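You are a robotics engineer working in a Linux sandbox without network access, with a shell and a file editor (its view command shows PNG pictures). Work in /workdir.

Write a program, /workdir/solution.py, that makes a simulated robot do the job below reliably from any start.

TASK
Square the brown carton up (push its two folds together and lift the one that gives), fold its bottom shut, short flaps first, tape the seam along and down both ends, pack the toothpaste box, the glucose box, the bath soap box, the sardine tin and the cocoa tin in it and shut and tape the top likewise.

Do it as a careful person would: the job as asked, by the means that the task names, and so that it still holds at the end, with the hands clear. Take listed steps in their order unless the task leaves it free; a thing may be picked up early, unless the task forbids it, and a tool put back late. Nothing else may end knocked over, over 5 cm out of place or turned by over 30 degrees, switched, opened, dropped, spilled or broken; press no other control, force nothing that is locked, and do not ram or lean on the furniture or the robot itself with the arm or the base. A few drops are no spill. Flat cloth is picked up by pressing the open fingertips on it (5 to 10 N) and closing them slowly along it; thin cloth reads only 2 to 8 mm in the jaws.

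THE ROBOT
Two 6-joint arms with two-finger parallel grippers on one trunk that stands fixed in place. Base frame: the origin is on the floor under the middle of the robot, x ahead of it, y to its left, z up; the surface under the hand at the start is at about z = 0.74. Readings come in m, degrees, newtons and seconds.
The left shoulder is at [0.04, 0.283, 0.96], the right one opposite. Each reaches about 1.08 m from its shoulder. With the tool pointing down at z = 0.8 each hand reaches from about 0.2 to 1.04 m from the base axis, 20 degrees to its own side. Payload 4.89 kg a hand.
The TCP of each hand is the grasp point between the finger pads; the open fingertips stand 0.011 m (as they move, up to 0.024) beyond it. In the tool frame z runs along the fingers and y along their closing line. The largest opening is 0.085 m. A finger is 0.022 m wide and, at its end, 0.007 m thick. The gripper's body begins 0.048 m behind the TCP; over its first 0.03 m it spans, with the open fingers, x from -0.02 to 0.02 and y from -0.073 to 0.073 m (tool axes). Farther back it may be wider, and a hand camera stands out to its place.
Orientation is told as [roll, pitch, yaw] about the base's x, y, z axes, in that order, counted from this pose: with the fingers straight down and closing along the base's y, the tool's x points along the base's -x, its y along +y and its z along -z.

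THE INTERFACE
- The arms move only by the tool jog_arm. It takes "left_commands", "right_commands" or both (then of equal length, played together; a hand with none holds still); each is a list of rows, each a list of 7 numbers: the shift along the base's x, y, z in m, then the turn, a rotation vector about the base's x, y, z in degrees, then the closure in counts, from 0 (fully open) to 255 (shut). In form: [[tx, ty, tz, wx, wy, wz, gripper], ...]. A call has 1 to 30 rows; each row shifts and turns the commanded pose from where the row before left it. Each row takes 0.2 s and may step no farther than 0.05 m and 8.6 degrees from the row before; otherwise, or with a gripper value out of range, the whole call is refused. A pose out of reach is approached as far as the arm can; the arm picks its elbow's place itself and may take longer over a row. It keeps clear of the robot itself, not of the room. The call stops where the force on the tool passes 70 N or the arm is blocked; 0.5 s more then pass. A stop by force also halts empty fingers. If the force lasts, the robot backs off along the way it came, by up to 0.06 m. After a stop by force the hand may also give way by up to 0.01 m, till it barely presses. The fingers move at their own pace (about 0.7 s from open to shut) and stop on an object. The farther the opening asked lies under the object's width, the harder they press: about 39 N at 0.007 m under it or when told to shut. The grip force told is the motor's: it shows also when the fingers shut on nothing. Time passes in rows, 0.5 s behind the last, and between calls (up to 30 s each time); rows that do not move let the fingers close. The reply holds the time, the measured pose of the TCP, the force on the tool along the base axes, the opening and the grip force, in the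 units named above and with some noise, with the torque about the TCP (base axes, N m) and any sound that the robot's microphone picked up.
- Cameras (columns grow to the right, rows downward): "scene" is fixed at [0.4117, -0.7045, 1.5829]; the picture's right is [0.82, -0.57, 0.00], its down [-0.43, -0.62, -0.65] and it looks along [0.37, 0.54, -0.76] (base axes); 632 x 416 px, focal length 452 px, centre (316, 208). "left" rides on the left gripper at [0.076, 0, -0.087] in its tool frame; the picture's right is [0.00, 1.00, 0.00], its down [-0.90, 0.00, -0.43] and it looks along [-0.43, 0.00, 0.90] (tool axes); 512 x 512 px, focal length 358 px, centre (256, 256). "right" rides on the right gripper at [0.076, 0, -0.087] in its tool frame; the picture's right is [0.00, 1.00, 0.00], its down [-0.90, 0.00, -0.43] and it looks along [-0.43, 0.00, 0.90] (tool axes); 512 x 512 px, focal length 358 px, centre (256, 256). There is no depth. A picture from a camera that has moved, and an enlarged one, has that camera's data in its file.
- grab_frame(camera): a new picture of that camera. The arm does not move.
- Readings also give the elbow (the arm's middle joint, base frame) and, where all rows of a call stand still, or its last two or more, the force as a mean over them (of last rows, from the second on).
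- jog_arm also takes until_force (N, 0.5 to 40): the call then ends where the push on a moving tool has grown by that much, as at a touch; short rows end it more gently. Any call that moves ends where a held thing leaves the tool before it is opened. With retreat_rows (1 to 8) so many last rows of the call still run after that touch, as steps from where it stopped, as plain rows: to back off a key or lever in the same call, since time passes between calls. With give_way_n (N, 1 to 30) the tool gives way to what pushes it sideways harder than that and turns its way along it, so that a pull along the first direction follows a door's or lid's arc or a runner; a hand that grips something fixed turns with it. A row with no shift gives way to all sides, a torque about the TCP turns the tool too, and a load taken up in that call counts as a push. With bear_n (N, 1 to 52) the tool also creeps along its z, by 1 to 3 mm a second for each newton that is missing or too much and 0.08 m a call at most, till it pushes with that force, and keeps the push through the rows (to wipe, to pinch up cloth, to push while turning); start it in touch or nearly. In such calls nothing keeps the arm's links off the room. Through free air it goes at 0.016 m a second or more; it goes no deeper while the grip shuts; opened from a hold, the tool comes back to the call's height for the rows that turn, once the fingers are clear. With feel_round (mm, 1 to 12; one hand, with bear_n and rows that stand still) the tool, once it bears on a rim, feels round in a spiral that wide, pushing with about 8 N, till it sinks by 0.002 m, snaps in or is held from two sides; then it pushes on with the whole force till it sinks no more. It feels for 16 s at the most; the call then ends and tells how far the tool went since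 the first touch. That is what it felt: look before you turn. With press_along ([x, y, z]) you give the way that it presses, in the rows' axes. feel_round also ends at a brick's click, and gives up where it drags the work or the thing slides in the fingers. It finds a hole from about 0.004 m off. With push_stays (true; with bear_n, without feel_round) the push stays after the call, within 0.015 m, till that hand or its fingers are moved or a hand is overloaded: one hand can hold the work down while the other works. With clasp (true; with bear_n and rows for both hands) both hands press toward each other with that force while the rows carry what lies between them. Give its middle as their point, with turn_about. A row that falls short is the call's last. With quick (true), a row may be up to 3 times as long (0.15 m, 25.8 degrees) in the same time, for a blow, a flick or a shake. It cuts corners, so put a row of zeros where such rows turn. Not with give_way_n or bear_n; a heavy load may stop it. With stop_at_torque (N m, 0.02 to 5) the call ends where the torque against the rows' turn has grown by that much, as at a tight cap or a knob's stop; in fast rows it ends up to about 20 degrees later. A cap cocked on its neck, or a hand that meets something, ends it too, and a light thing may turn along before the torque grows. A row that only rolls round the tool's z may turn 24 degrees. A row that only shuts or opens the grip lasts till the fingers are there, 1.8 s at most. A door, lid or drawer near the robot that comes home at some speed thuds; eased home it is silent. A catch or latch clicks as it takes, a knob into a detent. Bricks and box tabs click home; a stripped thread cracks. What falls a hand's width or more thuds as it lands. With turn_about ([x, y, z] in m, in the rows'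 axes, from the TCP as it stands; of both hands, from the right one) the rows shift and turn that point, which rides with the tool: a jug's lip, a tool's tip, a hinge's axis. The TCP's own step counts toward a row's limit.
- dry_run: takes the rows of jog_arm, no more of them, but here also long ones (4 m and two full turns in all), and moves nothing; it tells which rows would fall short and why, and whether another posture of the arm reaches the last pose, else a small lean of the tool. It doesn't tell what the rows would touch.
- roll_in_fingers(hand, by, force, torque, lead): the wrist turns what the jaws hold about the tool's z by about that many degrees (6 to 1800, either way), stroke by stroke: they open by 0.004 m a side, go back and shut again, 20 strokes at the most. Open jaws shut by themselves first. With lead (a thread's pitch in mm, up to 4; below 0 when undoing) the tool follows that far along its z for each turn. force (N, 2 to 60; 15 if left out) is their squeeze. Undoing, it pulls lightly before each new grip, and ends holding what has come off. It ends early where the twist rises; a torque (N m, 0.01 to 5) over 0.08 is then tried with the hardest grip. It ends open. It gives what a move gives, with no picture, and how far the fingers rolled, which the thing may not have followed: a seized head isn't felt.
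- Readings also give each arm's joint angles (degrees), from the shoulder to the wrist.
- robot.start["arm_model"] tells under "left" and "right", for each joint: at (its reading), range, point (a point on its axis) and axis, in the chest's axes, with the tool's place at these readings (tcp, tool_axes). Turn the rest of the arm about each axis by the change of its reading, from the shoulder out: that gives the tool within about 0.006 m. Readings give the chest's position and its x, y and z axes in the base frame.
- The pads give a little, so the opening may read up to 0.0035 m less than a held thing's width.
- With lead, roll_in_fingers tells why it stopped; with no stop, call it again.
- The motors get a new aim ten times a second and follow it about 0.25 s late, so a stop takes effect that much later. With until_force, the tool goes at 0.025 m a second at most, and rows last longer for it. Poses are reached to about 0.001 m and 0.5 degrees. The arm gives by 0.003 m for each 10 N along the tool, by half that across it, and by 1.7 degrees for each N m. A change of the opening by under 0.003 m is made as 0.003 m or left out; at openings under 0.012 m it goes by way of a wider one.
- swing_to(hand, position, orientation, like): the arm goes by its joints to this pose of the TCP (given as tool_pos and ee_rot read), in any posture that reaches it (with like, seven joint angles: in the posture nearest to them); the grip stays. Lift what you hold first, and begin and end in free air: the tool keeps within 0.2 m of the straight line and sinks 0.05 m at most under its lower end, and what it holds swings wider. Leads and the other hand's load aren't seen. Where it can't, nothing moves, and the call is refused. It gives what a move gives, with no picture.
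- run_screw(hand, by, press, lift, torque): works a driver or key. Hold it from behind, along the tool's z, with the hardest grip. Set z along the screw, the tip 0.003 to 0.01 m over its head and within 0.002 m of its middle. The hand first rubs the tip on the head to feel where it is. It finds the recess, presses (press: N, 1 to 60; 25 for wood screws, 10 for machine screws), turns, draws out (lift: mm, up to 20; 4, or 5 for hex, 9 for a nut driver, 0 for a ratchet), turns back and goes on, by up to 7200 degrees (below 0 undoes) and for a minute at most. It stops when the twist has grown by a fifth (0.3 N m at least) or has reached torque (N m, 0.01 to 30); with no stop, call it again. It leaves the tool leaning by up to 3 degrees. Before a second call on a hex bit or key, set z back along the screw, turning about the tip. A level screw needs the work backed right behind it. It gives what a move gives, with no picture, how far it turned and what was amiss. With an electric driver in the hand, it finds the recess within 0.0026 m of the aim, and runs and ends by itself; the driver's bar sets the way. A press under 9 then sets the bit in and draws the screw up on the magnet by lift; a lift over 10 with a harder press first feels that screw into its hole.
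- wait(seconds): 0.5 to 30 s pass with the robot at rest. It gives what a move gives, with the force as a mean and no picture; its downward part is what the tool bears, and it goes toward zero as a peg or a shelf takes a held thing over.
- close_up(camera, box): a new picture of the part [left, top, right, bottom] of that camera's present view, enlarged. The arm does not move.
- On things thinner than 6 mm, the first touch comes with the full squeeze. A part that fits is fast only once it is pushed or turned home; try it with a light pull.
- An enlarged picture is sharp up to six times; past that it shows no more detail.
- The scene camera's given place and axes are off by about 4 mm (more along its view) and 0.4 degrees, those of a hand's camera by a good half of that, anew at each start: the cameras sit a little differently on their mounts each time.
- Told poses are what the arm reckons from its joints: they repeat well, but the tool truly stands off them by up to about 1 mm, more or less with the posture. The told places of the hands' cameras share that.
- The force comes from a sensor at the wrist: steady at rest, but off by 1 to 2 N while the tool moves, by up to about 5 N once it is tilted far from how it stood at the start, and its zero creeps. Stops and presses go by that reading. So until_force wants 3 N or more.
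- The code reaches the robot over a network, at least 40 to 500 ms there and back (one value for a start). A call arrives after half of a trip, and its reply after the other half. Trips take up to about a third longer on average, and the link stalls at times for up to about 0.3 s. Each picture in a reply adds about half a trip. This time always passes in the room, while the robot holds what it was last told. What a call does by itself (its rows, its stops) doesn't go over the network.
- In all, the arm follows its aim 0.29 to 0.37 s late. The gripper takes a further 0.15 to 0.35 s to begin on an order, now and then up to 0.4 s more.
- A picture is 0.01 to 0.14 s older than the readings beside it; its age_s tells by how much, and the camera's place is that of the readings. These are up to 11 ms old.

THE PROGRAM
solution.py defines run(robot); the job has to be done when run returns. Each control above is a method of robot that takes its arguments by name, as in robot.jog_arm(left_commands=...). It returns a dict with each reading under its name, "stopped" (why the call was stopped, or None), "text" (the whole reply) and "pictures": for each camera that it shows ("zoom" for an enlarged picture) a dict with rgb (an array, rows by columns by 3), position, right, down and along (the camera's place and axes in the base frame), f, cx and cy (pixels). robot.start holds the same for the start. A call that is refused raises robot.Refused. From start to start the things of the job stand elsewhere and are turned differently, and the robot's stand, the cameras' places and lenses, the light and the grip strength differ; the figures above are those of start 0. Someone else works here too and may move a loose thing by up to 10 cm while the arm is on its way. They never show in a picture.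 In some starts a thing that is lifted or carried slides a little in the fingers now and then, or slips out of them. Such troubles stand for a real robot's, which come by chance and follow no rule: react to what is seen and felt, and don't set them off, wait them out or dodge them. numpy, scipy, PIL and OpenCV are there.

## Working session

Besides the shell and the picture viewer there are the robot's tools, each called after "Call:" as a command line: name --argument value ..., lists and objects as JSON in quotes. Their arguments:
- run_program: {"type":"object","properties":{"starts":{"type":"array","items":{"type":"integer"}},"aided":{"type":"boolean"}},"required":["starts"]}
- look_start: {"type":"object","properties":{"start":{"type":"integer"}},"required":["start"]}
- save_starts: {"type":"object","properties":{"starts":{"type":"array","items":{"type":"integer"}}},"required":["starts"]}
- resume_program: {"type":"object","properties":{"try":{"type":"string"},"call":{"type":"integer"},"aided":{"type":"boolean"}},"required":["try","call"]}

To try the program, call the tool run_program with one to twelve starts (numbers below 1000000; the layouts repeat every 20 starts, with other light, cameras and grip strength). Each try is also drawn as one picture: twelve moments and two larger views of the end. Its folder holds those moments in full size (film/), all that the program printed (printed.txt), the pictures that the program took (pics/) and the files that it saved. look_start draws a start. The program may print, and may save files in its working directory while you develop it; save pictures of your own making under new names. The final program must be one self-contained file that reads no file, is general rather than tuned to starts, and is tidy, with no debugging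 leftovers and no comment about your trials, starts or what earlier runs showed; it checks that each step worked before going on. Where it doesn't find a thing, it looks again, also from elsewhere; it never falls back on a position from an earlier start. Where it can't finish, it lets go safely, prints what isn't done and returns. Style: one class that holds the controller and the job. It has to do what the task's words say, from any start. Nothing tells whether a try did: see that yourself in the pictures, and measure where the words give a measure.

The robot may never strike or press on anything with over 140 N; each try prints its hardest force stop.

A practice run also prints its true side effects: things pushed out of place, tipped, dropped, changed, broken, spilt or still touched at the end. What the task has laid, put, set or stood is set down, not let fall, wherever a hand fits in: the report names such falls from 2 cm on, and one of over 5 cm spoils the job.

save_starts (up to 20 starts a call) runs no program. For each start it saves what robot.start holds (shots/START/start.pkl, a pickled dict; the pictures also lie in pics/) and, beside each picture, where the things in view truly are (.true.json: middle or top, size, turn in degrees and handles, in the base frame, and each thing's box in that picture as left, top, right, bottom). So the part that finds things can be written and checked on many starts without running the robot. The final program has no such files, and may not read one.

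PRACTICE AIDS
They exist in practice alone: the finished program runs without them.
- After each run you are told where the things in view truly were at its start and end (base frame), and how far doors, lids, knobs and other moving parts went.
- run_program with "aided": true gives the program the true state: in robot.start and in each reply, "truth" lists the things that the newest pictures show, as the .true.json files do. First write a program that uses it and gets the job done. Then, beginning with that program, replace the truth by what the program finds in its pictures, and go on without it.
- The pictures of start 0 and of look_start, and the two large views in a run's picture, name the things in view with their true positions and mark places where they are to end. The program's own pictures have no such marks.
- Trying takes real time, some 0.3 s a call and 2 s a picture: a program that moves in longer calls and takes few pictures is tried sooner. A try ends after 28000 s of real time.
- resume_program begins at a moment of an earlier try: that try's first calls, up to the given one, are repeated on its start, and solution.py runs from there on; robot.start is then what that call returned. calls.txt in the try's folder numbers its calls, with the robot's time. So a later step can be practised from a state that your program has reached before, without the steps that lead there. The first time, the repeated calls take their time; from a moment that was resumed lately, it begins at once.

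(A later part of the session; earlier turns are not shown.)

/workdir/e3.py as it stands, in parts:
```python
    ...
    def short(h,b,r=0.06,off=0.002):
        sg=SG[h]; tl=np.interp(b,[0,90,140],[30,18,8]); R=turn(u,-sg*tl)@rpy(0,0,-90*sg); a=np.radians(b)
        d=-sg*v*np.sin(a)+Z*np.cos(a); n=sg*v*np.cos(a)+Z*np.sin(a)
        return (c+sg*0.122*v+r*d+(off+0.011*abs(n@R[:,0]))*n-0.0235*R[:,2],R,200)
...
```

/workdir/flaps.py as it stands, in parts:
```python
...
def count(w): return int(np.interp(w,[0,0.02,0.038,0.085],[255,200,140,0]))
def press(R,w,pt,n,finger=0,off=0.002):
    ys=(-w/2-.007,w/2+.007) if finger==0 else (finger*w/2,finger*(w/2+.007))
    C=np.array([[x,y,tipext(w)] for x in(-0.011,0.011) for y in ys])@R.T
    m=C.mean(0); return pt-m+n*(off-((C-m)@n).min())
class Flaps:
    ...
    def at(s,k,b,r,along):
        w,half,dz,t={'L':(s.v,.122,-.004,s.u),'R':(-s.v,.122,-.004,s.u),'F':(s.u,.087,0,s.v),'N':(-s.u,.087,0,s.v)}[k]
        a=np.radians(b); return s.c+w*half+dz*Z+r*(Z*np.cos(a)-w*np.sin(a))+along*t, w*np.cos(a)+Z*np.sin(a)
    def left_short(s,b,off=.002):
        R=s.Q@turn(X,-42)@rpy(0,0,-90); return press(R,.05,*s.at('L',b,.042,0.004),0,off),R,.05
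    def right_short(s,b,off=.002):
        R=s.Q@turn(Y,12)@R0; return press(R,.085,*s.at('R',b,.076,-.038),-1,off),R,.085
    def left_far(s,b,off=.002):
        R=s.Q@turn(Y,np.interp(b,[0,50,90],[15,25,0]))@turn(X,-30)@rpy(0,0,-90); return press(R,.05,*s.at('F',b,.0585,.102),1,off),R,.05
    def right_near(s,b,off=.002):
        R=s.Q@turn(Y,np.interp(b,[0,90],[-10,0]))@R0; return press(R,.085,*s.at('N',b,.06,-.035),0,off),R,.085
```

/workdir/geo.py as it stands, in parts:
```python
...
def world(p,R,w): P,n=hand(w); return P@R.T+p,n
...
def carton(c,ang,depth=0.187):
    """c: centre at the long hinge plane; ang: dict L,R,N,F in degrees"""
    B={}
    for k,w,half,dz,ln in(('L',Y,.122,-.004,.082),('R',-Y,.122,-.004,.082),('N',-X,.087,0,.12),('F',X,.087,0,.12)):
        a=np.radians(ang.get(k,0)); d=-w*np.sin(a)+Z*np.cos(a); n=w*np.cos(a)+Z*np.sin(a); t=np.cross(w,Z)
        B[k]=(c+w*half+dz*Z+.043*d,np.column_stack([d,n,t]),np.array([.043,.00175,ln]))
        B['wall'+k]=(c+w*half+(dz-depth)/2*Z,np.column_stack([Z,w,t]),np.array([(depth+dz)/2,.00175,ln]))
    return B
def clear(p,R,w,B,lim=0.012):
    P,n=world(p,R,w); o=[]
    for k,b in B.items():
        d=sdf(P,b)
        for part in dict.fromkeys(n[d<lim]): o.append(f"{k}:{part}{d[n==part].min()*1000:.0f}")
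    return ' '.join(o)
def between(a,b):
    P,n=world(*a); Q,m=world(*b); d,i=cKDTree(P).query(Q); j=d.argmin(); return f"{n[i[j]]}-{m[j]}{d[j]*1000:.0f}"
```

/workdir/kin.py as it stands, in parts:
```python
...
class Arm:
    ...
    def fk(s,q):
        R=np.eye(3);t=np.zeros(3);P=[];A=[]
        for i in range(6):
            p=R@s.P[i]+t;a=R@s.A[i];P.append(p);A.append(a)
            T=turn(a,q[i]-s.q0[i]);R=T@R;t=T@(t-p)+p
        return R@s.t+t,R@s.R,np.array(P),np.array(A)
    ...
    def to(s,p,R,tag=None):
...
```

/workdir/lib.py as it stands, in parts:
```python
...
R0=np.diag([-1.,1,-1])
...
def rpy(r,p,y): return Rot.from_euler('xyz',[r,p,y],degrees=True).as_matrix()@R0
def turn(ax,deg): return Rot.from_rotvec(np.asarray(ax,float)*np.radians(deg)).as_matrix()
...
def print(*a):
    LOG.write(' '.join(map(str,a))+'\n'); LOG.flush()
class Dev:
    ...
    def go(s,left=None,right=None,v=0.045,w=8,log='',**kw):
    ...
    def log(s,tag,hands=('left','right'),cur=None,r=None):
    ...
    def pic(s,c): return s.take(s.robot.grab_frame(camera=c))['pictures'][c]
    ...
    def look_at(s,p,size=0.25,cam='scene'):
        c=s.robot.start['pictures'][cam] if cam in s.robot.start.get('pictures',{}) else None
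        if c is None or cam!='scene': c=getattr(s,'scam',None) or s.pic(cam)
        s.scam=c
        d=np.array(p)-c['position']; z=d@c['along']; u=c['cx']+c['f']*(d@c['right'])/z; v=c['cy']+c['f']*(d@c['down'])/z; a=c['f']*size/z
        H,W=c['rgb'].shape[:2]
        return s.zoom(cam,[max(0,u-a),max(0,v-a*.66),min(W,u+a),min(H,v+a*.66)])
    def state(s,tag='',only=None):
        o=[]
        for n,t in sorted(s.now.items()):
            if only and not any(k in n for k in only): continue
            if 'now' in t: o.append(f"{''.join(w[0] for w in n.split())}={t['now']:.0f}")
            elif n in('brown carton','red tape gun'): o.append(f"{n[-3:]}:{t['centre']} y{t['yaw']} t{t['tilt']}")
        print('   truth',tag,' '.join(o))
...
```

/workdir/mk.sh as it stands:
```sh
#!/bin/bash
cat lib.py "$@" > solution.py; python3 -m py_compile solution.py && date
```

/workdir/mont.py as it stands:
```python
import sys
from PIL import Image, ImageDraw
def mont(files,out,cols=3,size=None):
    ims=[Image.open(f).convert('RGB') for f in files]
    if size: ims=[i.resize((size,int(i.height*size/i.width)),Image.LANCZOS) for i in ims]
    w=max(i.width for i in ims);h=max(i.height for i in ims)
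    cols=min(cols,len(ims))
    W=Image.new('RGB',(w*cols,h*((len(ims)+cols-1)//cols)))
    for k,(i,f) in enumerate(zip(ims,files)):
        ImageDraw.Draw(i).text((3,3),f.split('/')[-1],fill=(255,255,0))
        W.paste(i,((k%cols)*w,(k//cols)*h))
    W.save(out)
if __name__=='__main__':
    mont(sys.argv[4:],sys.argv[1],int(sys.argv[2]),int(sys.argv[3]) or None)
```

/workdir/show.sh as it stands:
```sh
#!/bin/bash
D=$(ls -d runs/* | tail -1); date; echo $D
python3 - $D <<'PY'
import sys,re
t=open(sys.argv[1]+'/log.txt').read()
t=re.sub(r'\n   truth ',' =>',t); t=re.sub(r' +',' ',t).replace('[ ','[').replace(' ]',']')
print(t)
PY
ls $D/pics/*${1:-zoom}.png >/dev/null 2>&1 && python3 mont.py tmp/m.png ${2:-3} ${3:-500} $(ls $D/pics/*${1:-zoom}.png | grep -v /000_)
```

```bash
cd /workdir && ./show.sh "" 3 450
```

```text
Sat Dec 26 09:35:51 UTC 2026
runs/009_start7
[92.6] up |L [0.6222 -0.1557 1.0308] e[0 1 1] 0d F[-0.6,0.4,-0.9] |R [0.5822 -0.4146 1.0594] e[0 0 0] 0d F[0.6,0.3,0.2]
[93.9] near |L [0.6223 -0.1555 0.9807] e[0 1 1] 0d F[-0.5,0.1,-0.8] |R [0.5823 -0.4146 1.0097] e[0 0 0] 0d F[0.8,0.2,0.3] => ton:[0.531, -0.32, 0.876] y-90.0 t90 fbf=0 lbf=-0 lw=90 rbf=-0
[95.8] short (22, 45) |L [0.6228 -0.1924 0.9808] e[1 1 1] 0d F[-0.6,4.9,-1.0] |R [0.5821 -0.3474 0.9919] e[0 -1 0] 0d F[0.9,-3.2,1.4] => ton:[0.53, -0.324, 0.877] y-91.0 t90 fbf=0 lbf=11 lw=88 rbf=47
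[97.8] short (95, 45) |L [0.6222 -0.2277 0.9508] e[0 -1 6] 1d F[-0.9,-1.2,8.9] |R [0.5819 -0.3473 0.9924] e[0 -1 1] 0d F[0.7,-1.5,2.2] => ton:[0.53, -0.327, 0.876] y-91.0 t90 fbf=0 lbf=82 lw=88 rbf=48
[99.5] short (95, 90) |L [0.6218 -0.2276 0.9483] e[0 0 4] 1d F[-1.0,-1.3,4.7] |R [0.5822 -0.3201 0.9394] e[0 0 1] 0d F[1.1,-0.7,4.5] => ton:[0.53, -0.327, 0.876] y-91.0 t90 fbf=0 lbf=89 lw=88 rbf=89
[102.0] round |L [0.6983 -0.2077 1.0102] e[-1 0 0] 0d F[0.0,0.1,-0.2]
[102.0] |R [0.5824 -0.3199 0.939] F[-0.1,0.1,5.0] => ton:[0.53, -0.327, 0.876] y-91.0 t90 fbf=0 lbf=89 lw=88 rbf=89
[104.1] F50 |L [0.6481 -0.207 1.0014] e[1 1 3] 0d F[3.1,1.6,2.4]
[104.1] |R [0.582 -0.3197 0.938] F[-0.8,-0.5,2.8] => bbf=6 ton:[0.504, -0.346, 0.876] y-86.0 t90 fbf=0 lbf=89 lw=89 rbf=72
[106.0] lift |R [0.5822 -0.3196 0.9679] e[0 0 0] 0d F[0.8,0.5,-0.2]
[106.0] |L [0.647 -0.2081 0.9997] F[-0.4,0.0,-0.1] => bbf=2 ton:[0.504, -0.354, 0.876] y-84.0 t90 fbf=0 lbf=59 lw=88 rbf=50
[108.2] round |R [0.4995 -0.3536 1.0216] e[1 1 24] 2d F[-1.3,5.5,56.1] => bbf=1 ton:[0.503, -0.354, 0.876] y-84.0 t90 fbf=1 lbf=51 lw=88 rbf=50
[110.1] N90 |R [0.55 -0.3626 1.018] e[-41 -8 78] 8d F[-2.1,-0.6,9.3] STOP stopped in row 6 (right hand): the force on the tool passed 
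[110.1] |L [0.6573 -0.2004 1.0017] F[-0.7,-0.8,1.1] STOP stopped in row 6 (right hand): the force on the tool passed => bbf=2 ton:[0.54, -0.367, 0.875] y-75.0 t90 fbf=3 lbf=51 lw=89 rbf=50
[112.3] F90 |L [0.6313 -0.1983 0.9558] e[13 10 4] 3d F[5.7,3.2,3.3]
[112.3] |R [0.5502 -0.3643 1.0192] F[-4.7,-2.4,11.8] => bbf=3 ton:[0.533, -0.373, 0.876] y-69.0 t90 fbf=4 lbf=51 lw=90 rbf=50
[113.4] hold |L [0.6311 -0.1984 0.9514] e[13 9 4] 3d F[6.4,3.1,4.2] => bbf=3 ton:[0.532, -0.373, 0.876] y-69.0 t90 fbf=4 lbf=51 lw=90 rbf=50
[115.9] off |R [0.601 -0.6215 0.9966] e[1 -2 -3] 2d F[0.2,-0.1,0.2]
[115.9] |L [0.629 -0.2002 0.9481] F[0.2,-0.1,-0.7] => bbf=1 btf=1 bw=92 ton:[0.534, -0.394, 0.876] y-65.0 t90 fbf=-1 ftf=-6 lbf=51 ltf=-1 lw=88 gun:[0.624, -0.701, 0.769] y10.0 t0 rbf=50 rtf=1 rw=88
```

```bash
cd /workdir
python3 - <<'E'
t=open('flaps.py').read()
t=t[:t.index('    def left_short')]+'''    def left_short(s,b,off=.002):
        R=s.Q@turn(X,-48)@rpy(0,0,-90); return press(R,0,*s.at('L',b,.057,0.0),0,off),R,0
    def right_short(s,b,off=.002):
        R=s.Q@turn(Y,12)@R0; return press(R,.085,*s.at('R',b,.076,-.036),-1,off),R,.085
    def left_pinch(s,b,w,back=0,out=0):
        R=s.Q@turn(Y,-b)@turn(X,-45)@rpy(0,0,-90); p,n=s.at('F',b,.066,.103); return p-back*R[:,2]+out*n,R,w
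    def left_far(s,b,off=.002):
        R=s.Q@turn(Y,np.interp(b,[0,50,90],[15,15,0]))@turn(X,-35)@rpy(0,0,-90); return press(R,.05,*s.at('F',b,.0585,.104),1,off),R,.05
    def right_near(s,b,off=.002):
        R=s.Q@turn(Y,np.interp(b,[0,90],[-15,-5]))@turn(X,12)@R0; return press(R,0,*s.at('N',b,.068,.01),0,off),R,0
'''
open('flaps.py','w').write(t)
E
cat > tmp/t1.py <<'E'
import sys; sys.path.insert(0,'.')
from geo import *
exec(open('flaps.py').read())
c=np.array([.618,-.32,.927]);F=Flaps(c,0);AL,AR=Arm('left'),Arm('right')
def show(t,ang,L,H): B=carton(c,ang); print(t,ang,'R',clear(*H,B,.016),'| L',clear(*L,B,.016),'|',between(H,L),np.round(AL.to(*L[:2]),2),np.round(AR.to(*H[:2]),2),AL.q.round())
for bl,br in[(0,0),(45,45),(98,45),(98,75),(98,90)]: show('s',dict(L=bl,R=br),F.left_short(bl),F.right_short(br))
show('p',dict(L=90,R=90),F.left_pinch(0,.04,.05),F.right_short(90))
show('p',dict(L=90,R=90),F.left_pinch(0,.04),F.right_short(90))
for b in(0,30,50,55): show('f',dict(L=90,R=90,F=b),F.left_pinch(b,.0035),F.right_short(90))
for b in(0,30,45,55,65,75,90): show('n',dict(L=88,R=88,F=52,N=b),F.left_pinch(52,.0035),F.right_near(b))
for b in(40,30): show('o',dict(L=90,R=90,F=b,N=90),F.left_pinch(b,.03),F.right_near(90))
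for b in(20,40,60,80,90): show('f',dict(L=90,R=90,F=b,N=90),F.left_far(b),F.right_near(90))
E
python3 tmp/t1.py | sed 's/[RLNF]:pad-\?0//g; s/[RLNF]:finger[0-9]*//g; s/  */ /g'
```

```text
s {'L': 0, 'R': 0} R | L | knuckle-pad143 [0. 0.21] [0. 0.22] [ 25. 36. 84. 144. 48. -55.]
s {'L': 45, 'R': 45} R | L | finger-pad53 [0. 0.2] [0. 0.23] [ 29. 41. 78. 147. 49. -51.]
s {'L': 98, 'R': 45} R | L L:inner14 | finger-inner57 [0. 0.19] [0. 0.23] [ 30. 45. 76. 151. 50. -49.]
s {'L': 98, 'R': 75} R | L L:inner14 | pad-finger24 [0. 0.19] [0. 0.23] [ 30. 45. 76. 151. 50. -49.]
s {'L': 98, 'R': 90} R L:pad10 | L L:inner14 | knuckle-inner8 [0. 0.19] [0. 0.23] [ 30. 45. 76. 151. 50. -49.]
p {'L': 90, 'R': 90} R | L | knuckle-finger77 [0. 0.16] [0. 0.23] [ 24. 44. 62. 128. 50. -58.]
p {'L': 90, 'R': 90} R | L | knuckle-knuckle57 [0. 0.15] [0. 0.23] [ 26. 49. 59. 131. 51. -55.]
f {'L': 90, 'R': 90, 'F': 0} R | L F:knuckle4 F:inner2 | knuckle-knuckle68 [0. 0.15] [0. 0.23] [ 26. 49. 59. 131. 51. -55.]
f {'L': 90, 'R': 90, 'F': 30} R F:conn10 | L F:knuckle4 F:inner2 | knuckle-knuckle43 [0. 0.17] [0. 0.23] [ 31. 43. 79. 170. 65. -61.]
f {'L': 90, 'R': 90, 'F': 50} R | L F:knuckle4 F:inner2 | knuckle-inner33 [0. 0.21] [0. 0.23] [ 33. 46. 86. 194. 73. -68.]
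f {'L': 90, 'R': 90, 'F': 55} R | L F:knuckle4 F:inner2 | knuckle-inner32 [0. 0.22] [0. 0.23] [ 34. 47. 87. 200. 75. -71.]
n {'L': 88, 'R': 88, 'F': 52, 'N': 0} R | L F:knuckle4 F:inner2 | knuckle-conn110 [0. 0.22] [0. 0.21] [ 34. 47. 87. 196. 74. -69.]
n {'L': 88, 'R': 88, 'F': 52, 'N': 30} R | L N:conn12 F:knuckle4 F:inner2 | knuckle-conn92 [0. 0.22] [0. 0.24] [ 34. 47. 87. 196. 74. -69.]
n {'L': 88, 'R': 88, 'F': 52, 'N': 45} R | L N:inner11 N:palm15 F:knuckle4 F:inner2 | knuckle-conn82 [0. 0.22] [0. 0.25] [ 34. 47. 87. 196. 74. -69.]
n {'L': 88, 'R': 88, 'F': 52, 'N': 55} R | L N:knuckle7 N:inner7 N:palm7 F:knuckle4 F:inner2 | knuckle-conn77 [0. 0.22] [0. 0.25] [ 34. 47. 87. 196. 74. -69.]
n {'L': 88, 'R': 88, 'F': 52, 'N': 65} R | L N:knuckle0 N:inner13 N:palm14 F:knuckle4 F:inner2 | knuckle-conn74 [0. 0.22] [0. 0.25] [ 34. 47. 87. 196. 74. -69.]
n {'L': 88, 'R': 88, 'F': 52, 'N': 75} R | L N:knuckle3 F:knuckle4 F:inner2 | knuckle-conn72 [0. 0.22] [0. 0.25] [ 34. 47. 87. 196. 74. -69.]
n {'L': 88, 'R': 88, 'F': 52, 'N': 90} R | L F:knuckle4 F:inner2 | knuckle-inner68 [0. 0.22] [0. 0.25] [ 34. 47. 87. 196. 74. -69.]
o {'L': 90, 'R': 90, 'F': 40, 'N': 90} R | L F:pad13 F:inner14 | knuckle-inner67 [0. 0.21] [0. 0.25] [ 32. 44. 83. 182. 69. -64.]
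o {'L': 90, 'R': 90, 'F': 30, 'N': 90} R | L F:pad13 F:inner14 | knuckle-inner66 [0. 0.2] [0. 0.25] [ 31. 43. 79. 170. 65. -61.]
f {'L': 90, 'R': 90, 'F': 20, 'N': 90} R | L | knuckle-pad57 [0. 0.13] [0. 0.25] [ 27. 49. 48. 102. 53. -57.]
f {'L': 90, 'R': 90, 'F': 40, 'N': 90} R | L | knuckle-pad52 [0. 0.14] [0. 0.25] [ 28. 47. 54. 106. 53. -56.]
f {'L': 90, 'R': 90, 'F': 60, 'N': 90} R F:inner14 | L | knuckle-pad58 [0. 0.16] [0. 0.25] [ 29. 44. 62. 115. 55. -55.]
f {'L': 90, 'R': 90, 'F': 80, 'N': 90} R F:pad11 | L L:pad14 N:pad14 | knuckle-inner66 [0. 0.18] [0. 0.25] [ 30. 41. 71. 128. 58. -54.]
f {'L': 90, 'R': 90, 'F': 90, 'N': 90} R F:pad9 | L L:pad4 wallL:pad9 wall | knuckle-conn71 [0. 0.19] [0. 0.25] [ 31. 41. 74. 135. 60. -54.]
```

```bash
cd /workdir && sed -i "s/turn(X,-48)@rpy(0,0,-90); return press(R,0,\*s.at('L',b,.057,0.0)/turn(X,-48)@rpy(0,0,-90); return press(R,0,*s.at('L',b,.051,0.004)/; s/turn(X,-45)@rpy(0,0,-90); p,n=s.at('F',b,.066,.103)/turn(X,-62)@rpy(0,0,-90); p,n=s.at('F',b,.066,.111)/" flaps.py; python3 tmp/t1.py | sed 's/[RLNF]:pad-\?0//g; s/[RLNF]:finger[0-9]*//g; s/  */ /g' | sed -n '5,20p'
cat > e5.py <<'E'
def run(robot):
    s=Dev(robot); u,v=X,Y
    c=np.array([0.618,-0.320,0.927]); F=Flaps(c,0)
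    st=lambda: s.state(only=('left wall','brown','bottom'))
    s.scam=s.pic('scene')
    W=lambda x,d=(0,0,0): (x[0]+d,x[1],count(x[2]))
    p,R=s.cmd['right']; pl,RL=s.cmd['left']
    s.go(right=[(p+[0,-0.03,0.15],R),W(F.right_short(0,.015),(0,0,.05))],left=[(pl+[0,0.03,0.15],RL),W(F.left_short(0,.02),(0,0,.05))],log='up')
    s.go(right=[W(F.right_short(0,.015))],left=[W(F.left_short(0,.02))],log='near'); st()
    def shorts(L): s.go(left=[W(F.left_short(a)) for a,b in L],right=[W(F.right_short(b)) for a,b in L],log=f'short {L[-1]}'); st()
    shorts([(0,0),(8,12),(18,25),(28,35),(40,45),(55,50),(70,52),(83,54),(97,60),(97,70),(97,80),(97,90)])
    s.go(left=[(s.cmd['left'][0]+[0,0.06,0.04],s.cmd['left'][1]),W(F.left_pinch(0,.04,.06)),W(F.left_pinch(0,.04))],log='round'); s.log('',['right']); st()
    s.go(left=[W(F.left_pinch(0,0))],log='pinch'); s.pic('left'); st()
    s.go(left=[W(F.left_pinch(b,0)) for b in range(0,57,7)],log='F56'); s.log('',['right']); s.pic('left'); st()
    s.go(right=[W(F.right_short(90),(0,0,.03))],log='lift',v=.015); s.log('',['left']); st()
    s.go(right=[W(F.right_short(90),(0,0,.115)),W(F.right_near(0,.02),(0,0,.05)),W(F.right_near(0,.02))],log='round'); st()
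    s.go(right=[W(F.right_near(b)) for b in range(0,31,10)],log='N30'); s.log('',['left']); st()
    s.go(right=[W(F.right_near(b)) for b in range(40,91,10)],log='N90'); s.log('',['left']); s.pic('right'); st()
    s.go(left=[W(F.left_pinch(b,0)) for b in(49,42,35)],log='F35'); st()
    s.go(left=[W(F.left_pinch(35,.03))],log='open'); st()
    s.go(left=[W(F.left_pinch(35,.03,.05)),W(F.left_far(20,.012),(0,.07,0)),W(F.left_far(20,.012))],log='round'); st()
    s.go(left=[W(F.left_far(b)) for b in range(20,91,10)],log='F90'); s.log('',['right']); st()
    s.go(left=[W(F.left_far(90),(0,0,-.005))],log='hold',v=0.01); st()
    s.go(right=[W(F.right_near(90),(0,0,.08)),([0.6,-0.62,1.0],rpy(0,0,0),0)],log='off'); s.log('',['left'])
    s.look_at(c,0.3); s.pic('left'); s.state()
E
./mk.sh flaps.py e5.py
```

```text
s {'L': 98, 'R': 90} R L:pad10 | L L:inner14 | knuckle-inner14 [0. 0.19] [0. 0.23] [ 30. 45. 77. 150. 50. -50.]
p {'L': 90, 'R': 90} R | L | knuckle-pad88 [0. 0.18] [0. 0.23] [ 20. 45. 73. 150. 34. -53.]
p {'L': 90, 'R': 90} R | L | knuckle-finger65 [0. 0.18] [0. 0.23] [ 23. 50. 67. 154. 35. -48.]
f {'L': 90, 'R': 90, 'F': 0} R | L F:knuckle4 F:inner3 | knuckle-knuckle79 [0. 0.18] [0. 0.23] [ 23. 50. 67. 154. 35. -48.]
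f {'L': 90, 'R': 90, 'F': 30} R F:conn10 | L F:knuckle4 F:inner3 | knuckle-finger56 [0. 0.18] [0. 0.23] [ 26. 48. 80. 184. 46. -59.]
f {'L': 90, 'R': 90, 'F': 50} R | L F:knuckle4 F:inner3 | knuckle-pad46 [0. 0.21] [0. 0.23] [ 28. 51. 85. 203. 52. -68.]
f {'L': 90, 'R': 90, 'F': 55} R | L F:knuckle4 F:inner3 | knuckle-pad45 [0. 0.22] [0. 0.23] [ 28. 52. 85. 207. 53. -70.]
n {'L': 88, 'R': 88, 'F': 52, 'N': 0} R | L F:knuckle4 F:inner3 | pad-inner141 [0. 0.22] [0. 0.21] [ 28. 51. 85. 205. 52. -69.]
n {'L': 88, 'R': 88, 'F': 52, 'N': 30} R | L F:knuckle4 F:inner3 | pad-pad113 [0. 0.22] [0. 0.24] [ 28. 51. 85. 205. 52. -69.]
n {'L': 88, 'R': 88, 'F': 52, 'N': 45} R | L F:knuckle4 F:inner3 | pad-pad98 [0. 0.22] [0. 0.25] [ 28. 51. 85. 205. 52. -69.]
n {'L': 88, 'R': 88, 'F': 52, 'N': 55} R | L F:knuckle4 F:inner3 | pad-pad90 [0. 0.22] [0. 0.25] [ 28. 51. 85. 205. 52. -69.]
n {'L': 88, 'R': 88, 'F': 52, 'N': 65} R | L N:knuckle9 N:inner14 F:knuckle4 F:inner3 | finger-pad83 [0. 0.22] [0. 0.25] [ 28. 51. 85. 205. 52. -69.]
n {'L': 88, 'R': 88, 'F': 52, 'N': 75} R | L N:knuckle6 F:knuckle4 F:inner3 | finger-pad79 [0. 0.22] [0. 0.25] [ 28. 51. 85. 205. 52. -69.]
n {'L': 88, 'R': 88, 'F': 52, 'N': 90} R | L F:knuckle4 F:inner3 | knuckle-pad72 [0. 0.22] [0. 0.25] [ 28. 51. 85. 205. 52. -69.]
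o {'L': 90, 'R': 90, 'F': 40, 'N': 90} R | L F:pad13 F:inner15 | knuckle-pad70 [0. 0.21] [0. 0.25] [ 27. 49. 83. 194. 49. -63.]
o {'L': 90, 'R': 90, 'F': 30, 'N': 90} R | L F:pad13 F:inner15 | knuckle-pad72 [0. 0.21] [0. 0.25] [ 26. 48. 80. 184. 46. -59.]
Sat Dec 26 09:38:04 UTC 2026
```

Call:
resume_program --try "runs/006_start7" --call 56 --aided true

```text
start 7: the program ran to its end; ended at 126 s after 22 calls; force stops 0; side effects: none; picture: runs/010_start7/film.png
truly, at the start (base frame, m): brown carton middle [0.61, -0.265, 0.742], turned -90.0 degrees; toothpaste box middle [0.79, 0.049, 0.757], turned -100.0 degrees; brown carton inside top [0.565, -0.265, 0.828], turned -90.0 degrees; glucose box middle [0.561, -0.033, 0.76], turned 63.0 degrees; bath soap box middle [0.789, -0.092, 0.756], turned -105.0 degrees; sardine tin middle [0.673, 0.141, 0.753], turned 118.0 degrees; cocoa tin middle [0.467, 0.069, 0.762], turned 11.0 degrees; brown carton back bottom flap middle [0.516, -0.435, 0.752], turned to 0.0 degrees (shut 90.0, open 0.0); brown carton right bottom flap middle [0.52, -0.47, 0.745], turned to -0.0 degrees (shut 90.0, open 0.0); brown carton back wall middle [0.61, -0.435, 0.752], turned to 178.0 degrees (shut 90.0, open 0.0); brown carton front bottom flap middle [0.516, -0.265, 0.742], turned to 0.0 degrees (shut 90.0, open 0.0); brown carton left bottom flap middle [0.52, -0.23, 0.749], turned to 0.0 degrees (shut 90.0, open 0.0); brown carton back top flap middle [0.704, -0.435, 0.752], turned to 0.0 degrees (shut 90.0, open 0.0); brown carton left wall middle [0.61, -0.23, 0.749], turned to 2.0 degrees (shut 90.0, open 0.0); brown carton left top flap middle [0.7, -0.23, 0.749], turned to 0.0 degrees (shut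 90.0, open 0.0); brown carton front top flap middle [0.704, -0.265, 0.742], turned to 0.0 degrees (shut 90.0, open 0.0)
truly, at the end (base frame, m): brown carton middle [0.547, -0.343, 0.876], turned -89.0 degrees; brown carton inside top [0.633, -0.342, 0.921], turned -89.0 degrees; glucose box middle [0.561, -0.033, 0.76], turned 63.0 degrees; cocoa tin middle [0.467, 0.069, 0.762], turned 11.0 degrees; brown carton left bottom flap middle [0.632, -0.265, 0.925], turned to 87.9 degrees (shut 90.0, open 0.0); brown carton left wall middle [0.632, -0.222, 0.876], turned to 89.1 degrees (shut 90.0, open 0.0); brown carton front bottom flap middle [0.579, -0.343, 0.955], turned to 49.0 degrees (shut 90.0, open 0.0); brown carton left top flap middle [0.632, -0.222, 0.787], turned to -0.0 degrees (shut 90.0, open 0.0); brown carton back bottom flap middle [0.699, -0.344, 0.965], turned to 29.6 degrees (shut 90.0, open 0.0); brown carton back wall middle [0.72, -0.344, 0.876], turned to 90.9 degrees (shut 90.0, open 0.0); brown carton right wall middle [0.635, -0.465, 0.876], turned to 89.1 degrees (shut 90.0, open 0.0); brown carton right bottom flap middle [0.635, -0.422, 0.926], turned to 86.5 degrees (shut 90.0, open 0.0); brown carton front top flap middle [0.547, -0.343, 0.783], turned to 0.7 degrees (shut 90.0, open 0.0); brown carton back top flap middle [0.719, -0.344, 0.783], turned to 1.7 degrees (shut 90.0, open 0.0); red tape gun middle [0.624, -0.701, 0.769], turned 10.0 degrees; brown carton right top flap middle [0.635, -0.465, 0.787], turned to -0.0 degrees (shut 90.0, open 0.0)
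truly, parts that move: brown carton back bottom flap turns from 90 (shut) to 0 (open) degrees: 0 at the start, 0 to 55.1 on the way, 29.6 at the end; brown carton right bottom flap turns from 90 (shut) to 0 (open) degrees: -0 at the start, -0 to 89.5 on the way, 86.5 at the end; brown carton back wall turns from 90 (shut) to 0 (open) degrees: 178 at the start, 89.6 to 178 on the way, 90.9 at the end; brown carton front bottom flap turns from 90 (shut) to 0 (open) degrees: 0 at the start, -1.4 to 86.7 on the way, 49 at the end; brown carton left bottom flap turns from 90 (shut) to 0 (open) degrees: 0 at the start, 0 to 93.2 on the way, 87.9 at the end; brown carton back top flap turns from 90 (shut) to 0 (open) degrees: 0 at the start, 0 to 1.7 on the way, 1.7 at the end; brown carton left wall turns from 90 (shut) to 0 (open) degrees: 2 at the start, 2 to 90.4 on the way, 89.1 at the end; brown carton left top flap turns from 90 (shut) to 0 (open) degrees: 0 at the start, 0 to 0 on the way, -0 at the end
```

```bash
cd /workdir && ./show.sh "" 3 450
```

```text
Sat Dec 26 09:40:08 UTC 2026
runs/010_start7
[92.6] up |L [0.6223 -0.1524 1.0402] e[0 1 1] 0d F[-0.9,0.6,-1.2] |R [0.5836 -0.4149 1.0596] e[-1 0 0] 0d F[0.6,0.2,0.2]
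[93.9] near |L [0.6221 -0.1523 0.9903] e[0 1 1] 0d F[-0.7,0.1,-0.9] |R [0.5834 -0.4143 1.01] e[-1 0 0] 0d F[0.7,0.2,0.5] => ton:[0.531, -0.32, 0.876] y-90.0 t90 fbf=0 lbf=-0 lw=90 rbf=-0
[97.2] short (97, 90) |L [0.6227 -0.2313 0.9469] e[1 1 3] 1d F[-0.7,2.0,4.9] |R [0.5829 -0.3196 0.9383] e[-1 0 0] 0d F[0.2,-0.6,3.0] => ton:[0.525, -0.309, 0.876] y-99.0 t90 fbf=-1 lbf=93 lw=88 rbf=89
[99.5] round |L [0.7056 -0.2077 0.9936] e[1 1 1] 0d F[-1.5,0.5,-0.5]
[99.5] |R [0.5835 -0.3202 0.9395] F[0.9,1.2,4.7] => ton:[0.526, -0.309, 0.876] y-99.0 t90 fbf=-1 lbf=89 lw=88 rbf=89
[101.1] pinch |L [0.7063 -0.2068 0.9936] e[1 2 1] 0d F[2.5,2.1,-1.0] => bbf=2 ton:[0.522, -0.311, 0.876] y-98.0 t90 fbf=-1 lbf=88 lw=88 rbf=89
[104.2] F56 |L [0.6509 -0.2056 0.9675] e[1 3 4] 0d F[-1.5,6.4,3.8]
[104.2] |R [0.5835 -0.3203 0.939] F[0.5,-1.3,3.5] => bbf=53 ton:[0.517, -0.318, 0.876] y-98.0 t90 fbf=-1 lbf=88 lw=88 rbf=89
[106.0] lift |R [0.5833 -0.32 0.9681] e[-1 0 0] 0d F[0.5,0.1,-0.3]
[106.0] |L [0.6503 -0.2072 0.9669] F[-1.6,3.0,3.4] => bbf=53 ton:[0.516, -0.319, 0.876] y-98.0 t90 fbf=-1 lbf=86 lw=88 rbf=89
[108.5] round |R [0.4931 -0.3149 1.0166] e[-1 0 -1] 0d F[-0.5,0.4,0.3] => bbf=53 ton:[0.516, -0.32, 0.876] y-98.0 t90 fbf=-1 lbf=86 lw=88 rbf=89
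[110.3] N30 |R [0.5488 -0.3156 1.014] e[-2 -1 0] 0d F[-5.2,-2.0,0.6]
[110.3] |L [0.6521 -0.2065 0.9653] F[2.2,2.6,-0.5] => bbf=55 ton:[0.537, -0.343, 0.876] y-88.0 t90 fbf=24 lbf=87 lw=89 rbf=88
[112.5] N90 |R [0.5957 -0.3149 0.9566] e[-1 0 2] 0d F[-3.2,-0.8,5.7]
[112.5] |L [0.6517 -0.207 0.9652] F[1.1,1.4,-0.9] => bbf=55 ton:[0.537, -0.345, 0.876] y-88.0 t90 fbf=86 lbf=90 lw=89 rbf=90
[114.3] F35 |L [0.6673 -0.208 0.9811] e[0 1 0] 0d F[0.0,0.9,-1.7] => bbf=36 ton:[0.537, -0.345, 0.876] y-88.0 t90 fbf=87 lbf=90 lw=88 rbf=89
[115.8] open |L [0.6674 -0.2083 0.9822] e[0 1 1] 0d F[-1.9,0.4,-1.4] => bbf=30 ton:[0.538, -0.345, 0.876] y-88.0 t90 fbf=87 lbf=90 lw=88 rbf=89
[119.0] round |L [0.6795 -0.2035 1.0122] e[0 1 0] 0d F[-0.2,0.3,-0.6] => bbf=30 ton:[0.538, -0.345, 0.876] y-88.0 t90 fbf=87 lbf=90 lw=88 rbf=89
[121.5] F90 |L [0.6186 -0.2033 0.9528] e[1 1 1] 0d F[-0.2,0.0,-0.5]
[121.5] |R [0.5963 -0.3149 0.9563] F[-0.3,-0.5,4.4] => bbf=30 ton:[0.538, -0.345, 0.876] y-88.0 t90 fbf=87 lbf=90 lw=88 rbf=89
[122.5] hold |L [0.6182 -0.2033 0.9472] e[0 1 0] 0d F[0.0,-0.1,-0.6] => bbf=30 ton:[0.538, -0.345, 0.876] y-88.0 t90 fbf=87 lbf=90 lw=88 rbf=89
[125.2] off |R [0.5986 -0.6208 1.] e[-1 -1 0] 0d F[0.5,0.0,0.0]
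[125.2] |L [0.6184 -0.2034 0.9473] F[-0.5,0.0,-0.5] => bbf=30 btf=2 bw=91 ton:[0.547, -0.343, 0.876] y-89.0 t90 fbf=49 ftf=1 lbf=88 ltf=-0 lw=89 rbf=86 rw=89
```

```bash
cd /workdir
python3 - <<'E'
t=open('flaps.py').read()
t=t[:t.index('    def left_short')]+'''    def short(s,sg,b,off=.002,r=.046):
        R=s.Q@turn(X,-sg*42)@rpy(0,0,-90*sg); return press(R,.05,*s.at('L' if sg>0 else 'R',b,r,0.0),0,off),R,.05
    def holder(s,b,off=.002):
        R=s.Q@turn(Y,12)@R0; return press(R,.085,*s.at('R',b,.076,-.036),-1,off),R,.085
    def pinch(s,sg,b,w,back=0,t=56):
        R=s.Q@turn(Y,-sg*b)@turn(X,-sg*t)@rpy(0,0,-90*sg); p,n=s.at('F' if sg>0 else 'N',b,.068,sg*.113); return p-back*R[:,2],R,w
    def clamp(s,dz):
        R=s.Q@turn(X,-25)@rpy(0,0,-90); return press(R,.085,s.c+.104*s.v+dz*Z,Z),R,.085
'''
open('flaps.py','w').write(t)
E
cat > tmp/t1.py <<'E'
import sys; sys.path.insert(0,'.')
from geo import *
exec(open('flaps.py').read())
c=np.array([.618,-.32,float(sys.argv[1])]);F=Flaps(c,0);AL,AR=Arm('left'),Arm('right')
def ik(A,W):
    e,sv=A.to(*W[:2]); P=A.fk(A.q)[2]; return f"e{e:.2f} sv{sv:.2f} j{A.q[3:].round().astype(int)} w1z{P[3][2]:.2f} low{world(*W)[0][:,2].min():.3f}"
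def show(t,ang,L,H): B=carton(c,ang); print(t,list(ang.values()),'R',clear(*H,B,.014),'| L',clear(*L,B,.014),'|',between(H,L),'L',ik(AL,L),'R',ik(AR,H))
for b in(0,97): show('s',dict(L=b,R=b),F.short(1,b),F.short(-1,b))
for b in(50,90): show('h',dict(L=97,R=b),F.short(1,97),F.holder(b))
for b in(0,56): show('f',dict(L=90,R=90,F=b),F.pinch(1,b,.0035),F.holder(90))
show('f',dict(L=90,R=90,F=72),F.pinch(1,72,.0035),F.pinch(-1,0,.04,.05))
for b in(0,30,55,72): show('n',dict(L=88,R=88,F=40,N=b),F.pinch(1,40,.0035),F.pinch(-1,b,.0035))
for b,dz in((38,.075),(60,.026),(90,0)): show('c',dict(L=88,R=88,F=b,N=b),F.clamp(dz),F.pinch(-1,0,.04,.1))
E
for z in .927 .845; do python3 tmp/t1.py $z | sed 's/[RLNF]:pad-\?0//g; s/[RLNF]:finger[0-9]*//g; s/  */ /g'; done
```

```text
s [0, 0] R | L | pad-pad248 L e0.00 sv0.20 j[139 53 -56] w1z1.13 low0.962 R e0.00 sv0.23 j[ 87 56 -132] w1z1.21 low0.962
s [97, 97] R | L | pad-pad134 L e0.00 sv0.19 j[143 55 -51] w1z1.08 low0.920 R e0.00 sv0.23 j[ 98 54 -126] w1z1.16 low0.920
h [97, 50] R | L | knuckle-conn53 L e0.00 sv0.19 j[143 55 -51] w1z1.08 low0.920 R e0.00 sv0.23 j[97 91 -5] w1z1.24 low0.974
h [97, 90] R L:pad9 | L | finger-pad12 L e0.00 sv0.19 j[143 55 -51] w1z1.08 low0.920 R e0.00 sv0.23 j[104 91 -3] w1z1.20 low0.925
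f [90, 90, 0] R | L F:knuckle5 F:inner3 | knuckle-knuckle79 L e0.00 sv0.17 j[145 41 -52] w1z1.08 low0.969 R e0.00 sv0.23 j[104 91 -3] w1z1.20 low0.925
f [90, 90, 56] R | L F:knuckle5 F:inner3 | knuckle-inner43 L e0.00 sv0.18 j[206 61 -71] w1z0.95 low0.927 R e0.00 sv0.23 j[104 91 -3] w1z1.20 low0.925
f [90, 90, 72] R | L L:pad8 L:knuckle1 L:inner13 wallL:pad14 wall wallL:knuckle2 wallL:inner14 F:knuckle5 F:inner3 | pad-pad244 L e0.00 sv0.22 j[221 64 -80] w1z0.89 low0.897 R e0.00 sv0.22 j[ 67 53 -149] w1z1.23 low0.997
n [88, 88, 40, 0] R N:knuckle5 N:inner3 | L F:knuckle5 F:inner3 | pad-pad211 L e0.00 sv0.22 j[190 56 -64] w1z1.00 low0.950 R e0.00 sv0.24 j[ 74 50 -146] w1z1.20 low0.969
n [88, 88, 40, 30] R N:knuckle5 N:inner3 | L F:knuckle5 F:inner3 | pad-pad195 L e0.00 sv0.22 j[190 56 -64] w1z1.00 low0.950 R e0.00 sv0.22 j[ 59 57 -124] w1z1.18 low0.956
n [88, 88, 40, 55] R N:knuckle5 N:inner3 | L F:knuckle5 F:inner3 | pad-pad188 L e0.00 sv0.22 j[190 56 -64] w1z1.00 low0.950 R e0.00 sv0.19 j[ 45 61 -109] w1z1.14 low0.929
n [88, 88, 40, 72] R R:pad7 R:knuckle1 R:inner13 wallR:pad14 wall wallR:knuckle2 wallR:inner14 N:knuckle5 N:inner3 | L F:knuckle5 F:inner3 | pad-pad188 L e0.00 sv0.22 j[190 56 -64] w1z1.00 low0.950 R e0.00 sv0.18 j[ 36 62 -100] w1z1.09 low0.897
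c [88, 88, 38, 38] R | L N:pad11 F:pad11 | pad-pad268 L e0.00 sv0.16 j[115 69 -54] w1z1.21 low1.004 R e0.00 sv0.18 j[ 60 55 -152] w1z1.26 low1.025
c [88, 88, 60, 60] R | L | pad-conn271 L e0.00 sv0.17 j[121 69 -54] w1z1.16 low0.955 R e0.00 sv0.23 j[ 60 55 -152] w1z1.26 low1.025
c [88, 88, 90, 90] R | L L:pad4 wallL:pad9 | pad-conn270 L e0.00 sv0.17 j[124 69 -54] w1z1.14 low0.929 R e0.00 sv0.23 j[ 60 55 -152] w1z1.26 low1.025
s [0, 0] R | L | pad-pad248 L e0.00 sv0.21 j[148 53 -56] w1z1.04 low0.880 R e0.00 sv0.23 j[ 98 56 -132] w1z1.13 low0.880
s [97, 97] R | L | pad-pad134 L e0.00 sv0.20 j[152 55 -51] w1z1.00 low0.838 R e0.00 sv0.24 j[ 109 54 -126] w1z1.08 low0.838
h [97, 50] R | L | knuckle-conn53 L e0.00 sv0.20 j[152 55 -51] w1z1.00 low0.838 R e0.00 sv0.23 j[109 91 -5] w1z1.16 low0.892
h [97, 90] R L:pad9 | L | finger-pad12 L e0.00 sv0.20 j[152 55 -51] w1z1.00 low0.838 R e0.00 sv0.24 j[116 91 -3] w1z1.11 low0.843
f [90, 90, 0] R | L F:knuckle5 F:inner3 | knuckle-knuckle79 L e0.00 sv0.18 j[153 41 -52] w1z1.00 low0.887 R e0.00 sv0.24 j[116 91 -3] w1z1.11 low0.843
f [90, 90, 56] R | L F:knuckle5 F:inner3 | knuckle-inner43 L e0.00 sv0.19 j[213 61 -71] w1z0.87 low0.845 R e0.00 sv0.24 j[116 91 -3] w1z1.11 low0.843
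f [90, 90, 72] R | L L:pad8 L:knuckle1 L:inner13 wallL:pad14 wall wallL:knuckle2 wallL:inner14 F:knuckle5 F:inner3 | pad-pad244 L e0.00 sv0.22 j[228 64 -80] w1z0.81 low0.815 R e0.00 sv0.22 j[ 79 53 -149] w1z1.15 low0.915
n [88, 88, 40, 0] R N:knuckle5 N:inner3 | L F:knuckle5 F:inner3 | pad-pad211 L e0.00 sv0.22 j[197 56 -64] w1z0.92 low0.868 R e0.00 sv0.24 j[ 86 50 -146] w1z1.12 low0.887
n [88, 88, 40, 30] R N:knuckle5 N:inner3 | L F:knuckle5 F:inner3 | pad-pad195 L e0.00 sv0.22 j[197 56 -64] w1z0.92 low0.868 R e0.00 sv0.23 j[ 70 57 -124] w1z1.10 low0.874
n [88, 88, 40, 55] R N:knuckle5 N:inner3 | L F:knuckle5 F:inner3 | pad-pad188 L e0.00 sv0.22 j[197 56 -64] w1z0.92 low0.868 R e0.00 sv0.20 j[ 54 61 -109] w1z1.05 low0.847
n [88, 88, 40, 72] R R:pad7 R:knuckle1 R:inner13 wallR:pad14 wall wallR:knuckle2 wallR:inner14 N:knuckle5 N:inner3 | L F:knuckle5 F:inner3 | pad-pad188 L e0.00 sv0.22 j[197 56 -64] w1z0.92 low0.868 R e0.00 sv0.18 j[ 44 62 -100] w1z1.01 low0.815
c [88, 88, 38, 38] R | L N:pad11 F:pad11 | pad-pad268 L e0.00 sv0.17 j[125 69 -54] w1z1.13 low0.922 R e0.00 sv0.19 j[ 72 55 -152] w1z1.18 low0.943
c [88, 88, 60, 60] R | L | pad-conn271 L e0.00 sv0.18 j[130 69 -54] w1z1.08 low0.873 R e0.00 sv0.24 j[ 72 55 -152] w1z1.18 low0.943
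c [88, 88, 90, 90] R | L L:pad4 wallL:pad9 | pad-conn270 L e0.00 sv0.18 j[133 69 -54] w1z1.06 low0.847 R e0.00 sv0.24 j[ 72 55 -152] w1z1.18 low0.943
```

```bash
cd /workdir && sed -i 's/t=56/t=58/; s/r=.046/r=.044/' flaps.py && cat > e5.py <<'E'
def run(robot):
    s=Dev(robot); u,v=X,Y
    c=np.array([0.618,-0.320,0.927]); F=Flaps(c,0)
    st=lambda: s.state(only=('left wall','brown','bottom'))
    s.scam=s.pic('scene')
    W=lambda x,d=(0,0,0): (x[0]+d,x[1],count(x[2]))
    p,R=s.cmd['right']; pl,RL=s.cmd['left']
    s.go(right=[(p+[0,-0.03,0.15],R),W(F.short(-1,0,.02))],left=[(pl+[0,0.03,0.15],RL),W(F.short(1,0,.02))],log='up')
    B=[0,10,20,32,45,58,71,84,97]
    s.go(left=[W(F.short(1,b)) for b in B],right=[W(F.short(-1,b)) for b in B],log='short'); st()
    s.go(right=[W(F.short(-1,b)) for b in(75,50)]+[W(F.short(-1,50),(0,-.02,.08)),W(F.holder(50),(0,0,.07)),W(F.holder(45))],log='round'); st()
    s.go(right=[W(F.holder(b)) for b in(56,68,79,90)],log='hold'); st()
    s.go(left=[(s.cmd['left'][0]+[0,0.06,0.04],s.cmd['left'][1]),W(F.pinch(1,0,.04,.06)),W(F.pinch(1,0,.04))],log='round'); s.log('',['right']); st()
    s.go(left=[W(F.pinch(1,0,0))],log='pinch'); s.pic('left'); st()
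    s.go(left=[W(F.pinch(1,b,0)) for b in range(0,57,7)],log='F56'); s.log('',['right']); st()
    s.go(right=[W(F.holder(90),(0,0,.03))],log='lift',v=.015); s.log('',['left']); st()
    s.go(left=[W(F.pinch(1,b,0)) for b in(63,56,49,42)],log='F63'); st()
    s.go(right=[W(F.holder(90),(0,0,.125)),W(F.pinch(-1,0,.04,.08),(0,0,.02)),W(F.pinch(-1,0,.04))],log='round'); st()
    s.go(right=[W(F.pinch(-1,0,0))],log='pinch'); s.pic('right'); st()
    s.go(right=[W(F.pinch(-1,b,0)) for b in range(0,69,7)],log='N63'); s.log('',['left']); st()
    s.go(right=[W(F.pinch(-1,b,0)) for b in (68,60,52,44,38)],log='N68'); s.log('',['left']); st()
    s.go(left=[W(F.pinch(1,36,.03))],right=[W(F.pinch(-1,38,.03))],log='open'); st()
    s.go(left=[W(F.pinch(1,36,.03,.06)),W(F.clamp(.1),(0,.06,0))],right=[W(F.pinch(-1,38,.03,.06)),([0.6,-0.6,1.05],rpy(0,0,60))],log='back'); st()
    s.go(left=[W(F.clamp(.085))],log='over'); s.pic('left'); st()
    for d in(.05,.025,0,-.005): s.go(left=[W(F.clamp(d))],log=f'down {d}',v=.012); st()
    s.go(right=[([0.6,-0.62,1.0],rpy(0,0,0),0)],log='off'); s.log('',['left'])
    s.look_at(c,0.3); s.pic('left'); s.state()
E
./mk.sh flaps.py e5.py
```

```text
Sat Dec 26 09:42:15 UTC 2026
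```

Call:
resume_program --try "runs/006_start7" --call 56 --aided true

```text
start 7: the program ran to its end; ended at 139 s after 27 calls; force stops 0; side effects: school box back bottom is still touched; school box front bottom is still touched; picture: runs/011_start7/film.png
truly, at the start (base frame, m): brown carton middle [0.61, -0.265, 0.742], turned -90.0 degrees; toothpaste box middle [0.79, 0.049, 0.757], turned -100.0 degrees; brown carton inside top [0.565, -0.265, 0.828], turned -90.0 degrees; glucose box middle [0.561, -0.033, 0.76], turned 63.0 degrees; bath soap box middle [0.789, -0.092, 0.756], turned -105.0 degrees; sardine tin middle [0.673, 0.141, 0.753], turned 118.0 degrees; cocoa tin middle [0.467, 0.069, 0.762], turned 11.0 degrees; brown carton back bottom flap middle [0.516, -0.435, 0.752], turned to 0.0 degrees (shut 90.0, open 0.0); brown carton right bottom flap middle [0.52, -0.47, 0.745], turned to -0.0 degrees (shut 90.0, open 0.0); brown carton back wall middle [0.61, -0.435, 0.752], turned to 178.0 degrees (shut 90.0, open 0.0); brown carton front bottom flap middle [0.516, -0.265, 0.742], turned to 0.0 degrees (shut 90.0, open 0.0); brown carton left bottom flap middle [0.52, -0.23, 0.749], turned to 0.0 degrees (shut 90.0, open 0.0); brown carton back top flap middle [0.704, -0.435, 0.752], turned to 0.0 degrees (shut 90.0, open 0.0); brown carton left wall middle [0.61, -0.23, 0.749], turned to 2.0 degrees (shut 90.0, open 0.0); brown carton left top flap middle [0.7, -0.23, 0.749], turned to 0.0 degrees (shut 90.0, open 0.0); brown carton front top flap middle [0.704, -0.265, 0.742], turned to 0.0 degrees (shut 90.0, open 0.0)
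truly, at the end (base frame, m): brown carton middle [0.511, -0.32, 0.875], turned -88.0 degrees; brown carton inside top [0.597, -0.317, 0.921], turned -88.0 degrees; glucose box middle [0.561, -0.033, 0.76], turned 63.0 degrees; cocoa tin middle [0.467, 0.069, 0.762], turned 11.0 degrees; brown carton left bottom flap middle [0.594, -0.238, 0.923], turned to 89.1 degrees (shut 90.0, open 0.0); brown carton left wall middle [0.594, -0.195, 0.875], turned to 89.8 degrees (shut 90.0, open 0.0); brown carton back bottom flap middle [0.643, -0.315, 0.942], turned to 70.2 degrees (shut 90.0, open 0.0); brown carton front bottom flap middle [0.552, -0.318, 0.934], turned to 79.2 degrees (shut 90.0, open 0.0); brown carton back wall middle [0.684, -0.315, 0.877], turned to 90.2 degrees (shut 90.0, open 0.0); brown carton left top flap middle [0.595, -0.196, 0.785], turned to -0.0 degrees (shut 90.0, open 0.0); brown carton right bottom flap middle [0.599, -0.395, 0.924], turned to 89.1 degrees (shut 90.0, open 0.0); brown carton back top flap middle [0.687, -0.315, 0.783], turned to -1.8 degrees (shut 90.0, open 0.0); brown carton right wall middle [0.601, -0.439, 0.877], turned to 89.8 degrees (shut 90.0, open 0.0); brown carton front top flap middle [0.522, -0.32, 0.783], turned to 13.1 degrees (shut 90.0, open 0.0); red tape gun middle [0.624, -0.701, 0.769], turned 10.0 degrees; brown carton right top flap middle [0.602, -0.44, 0.787], turned to -0.0 degrees (shut 90.0, open 0.0)
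truly, parts that move: brown carton back bottom flap turns from 90 (shut) to 0 (open) degrees: 0 at the start, -0.5 to 70.2 on the way, 70.2 at the end; brown carton right bottom flap turns from 90 (shut) to 0 (open) degrees: -0 at the start, -0 to 94.3 on the way, 89.1 at the end; brown carton back wall turns from 90 (shut) to 0 (open) degrees: 178 at the start, 89.6 to 178 on the way, 90.2 at the end; brown carton front bottom flap turns from 90 (shut) to 0 (open) degrees: 0 at the start, -0.3 to 79.2 on the way, 79.2 at the end; brown carton left bottom flap turns from 90 (shut) to 0 (open) degrees: 0 at the start, 0 to 93.7 on the way, 89.1 at the end; brown carton back top flap turns from 90 (shut) to 0 (open) degrees: 0 at the start, -1.9 to 0.9 on the way, -1.8 at the end; brown carton left wall turns from 90 (shut) to 0 (open) degrees: 2 at the start, 2 to 90.4 on the way, 89.8 at the end; brown carton left top flap turns from 90 (shut) to 0 (open) degrees: 0 at the start, 0 to 0 on the way, -0 at the end
```

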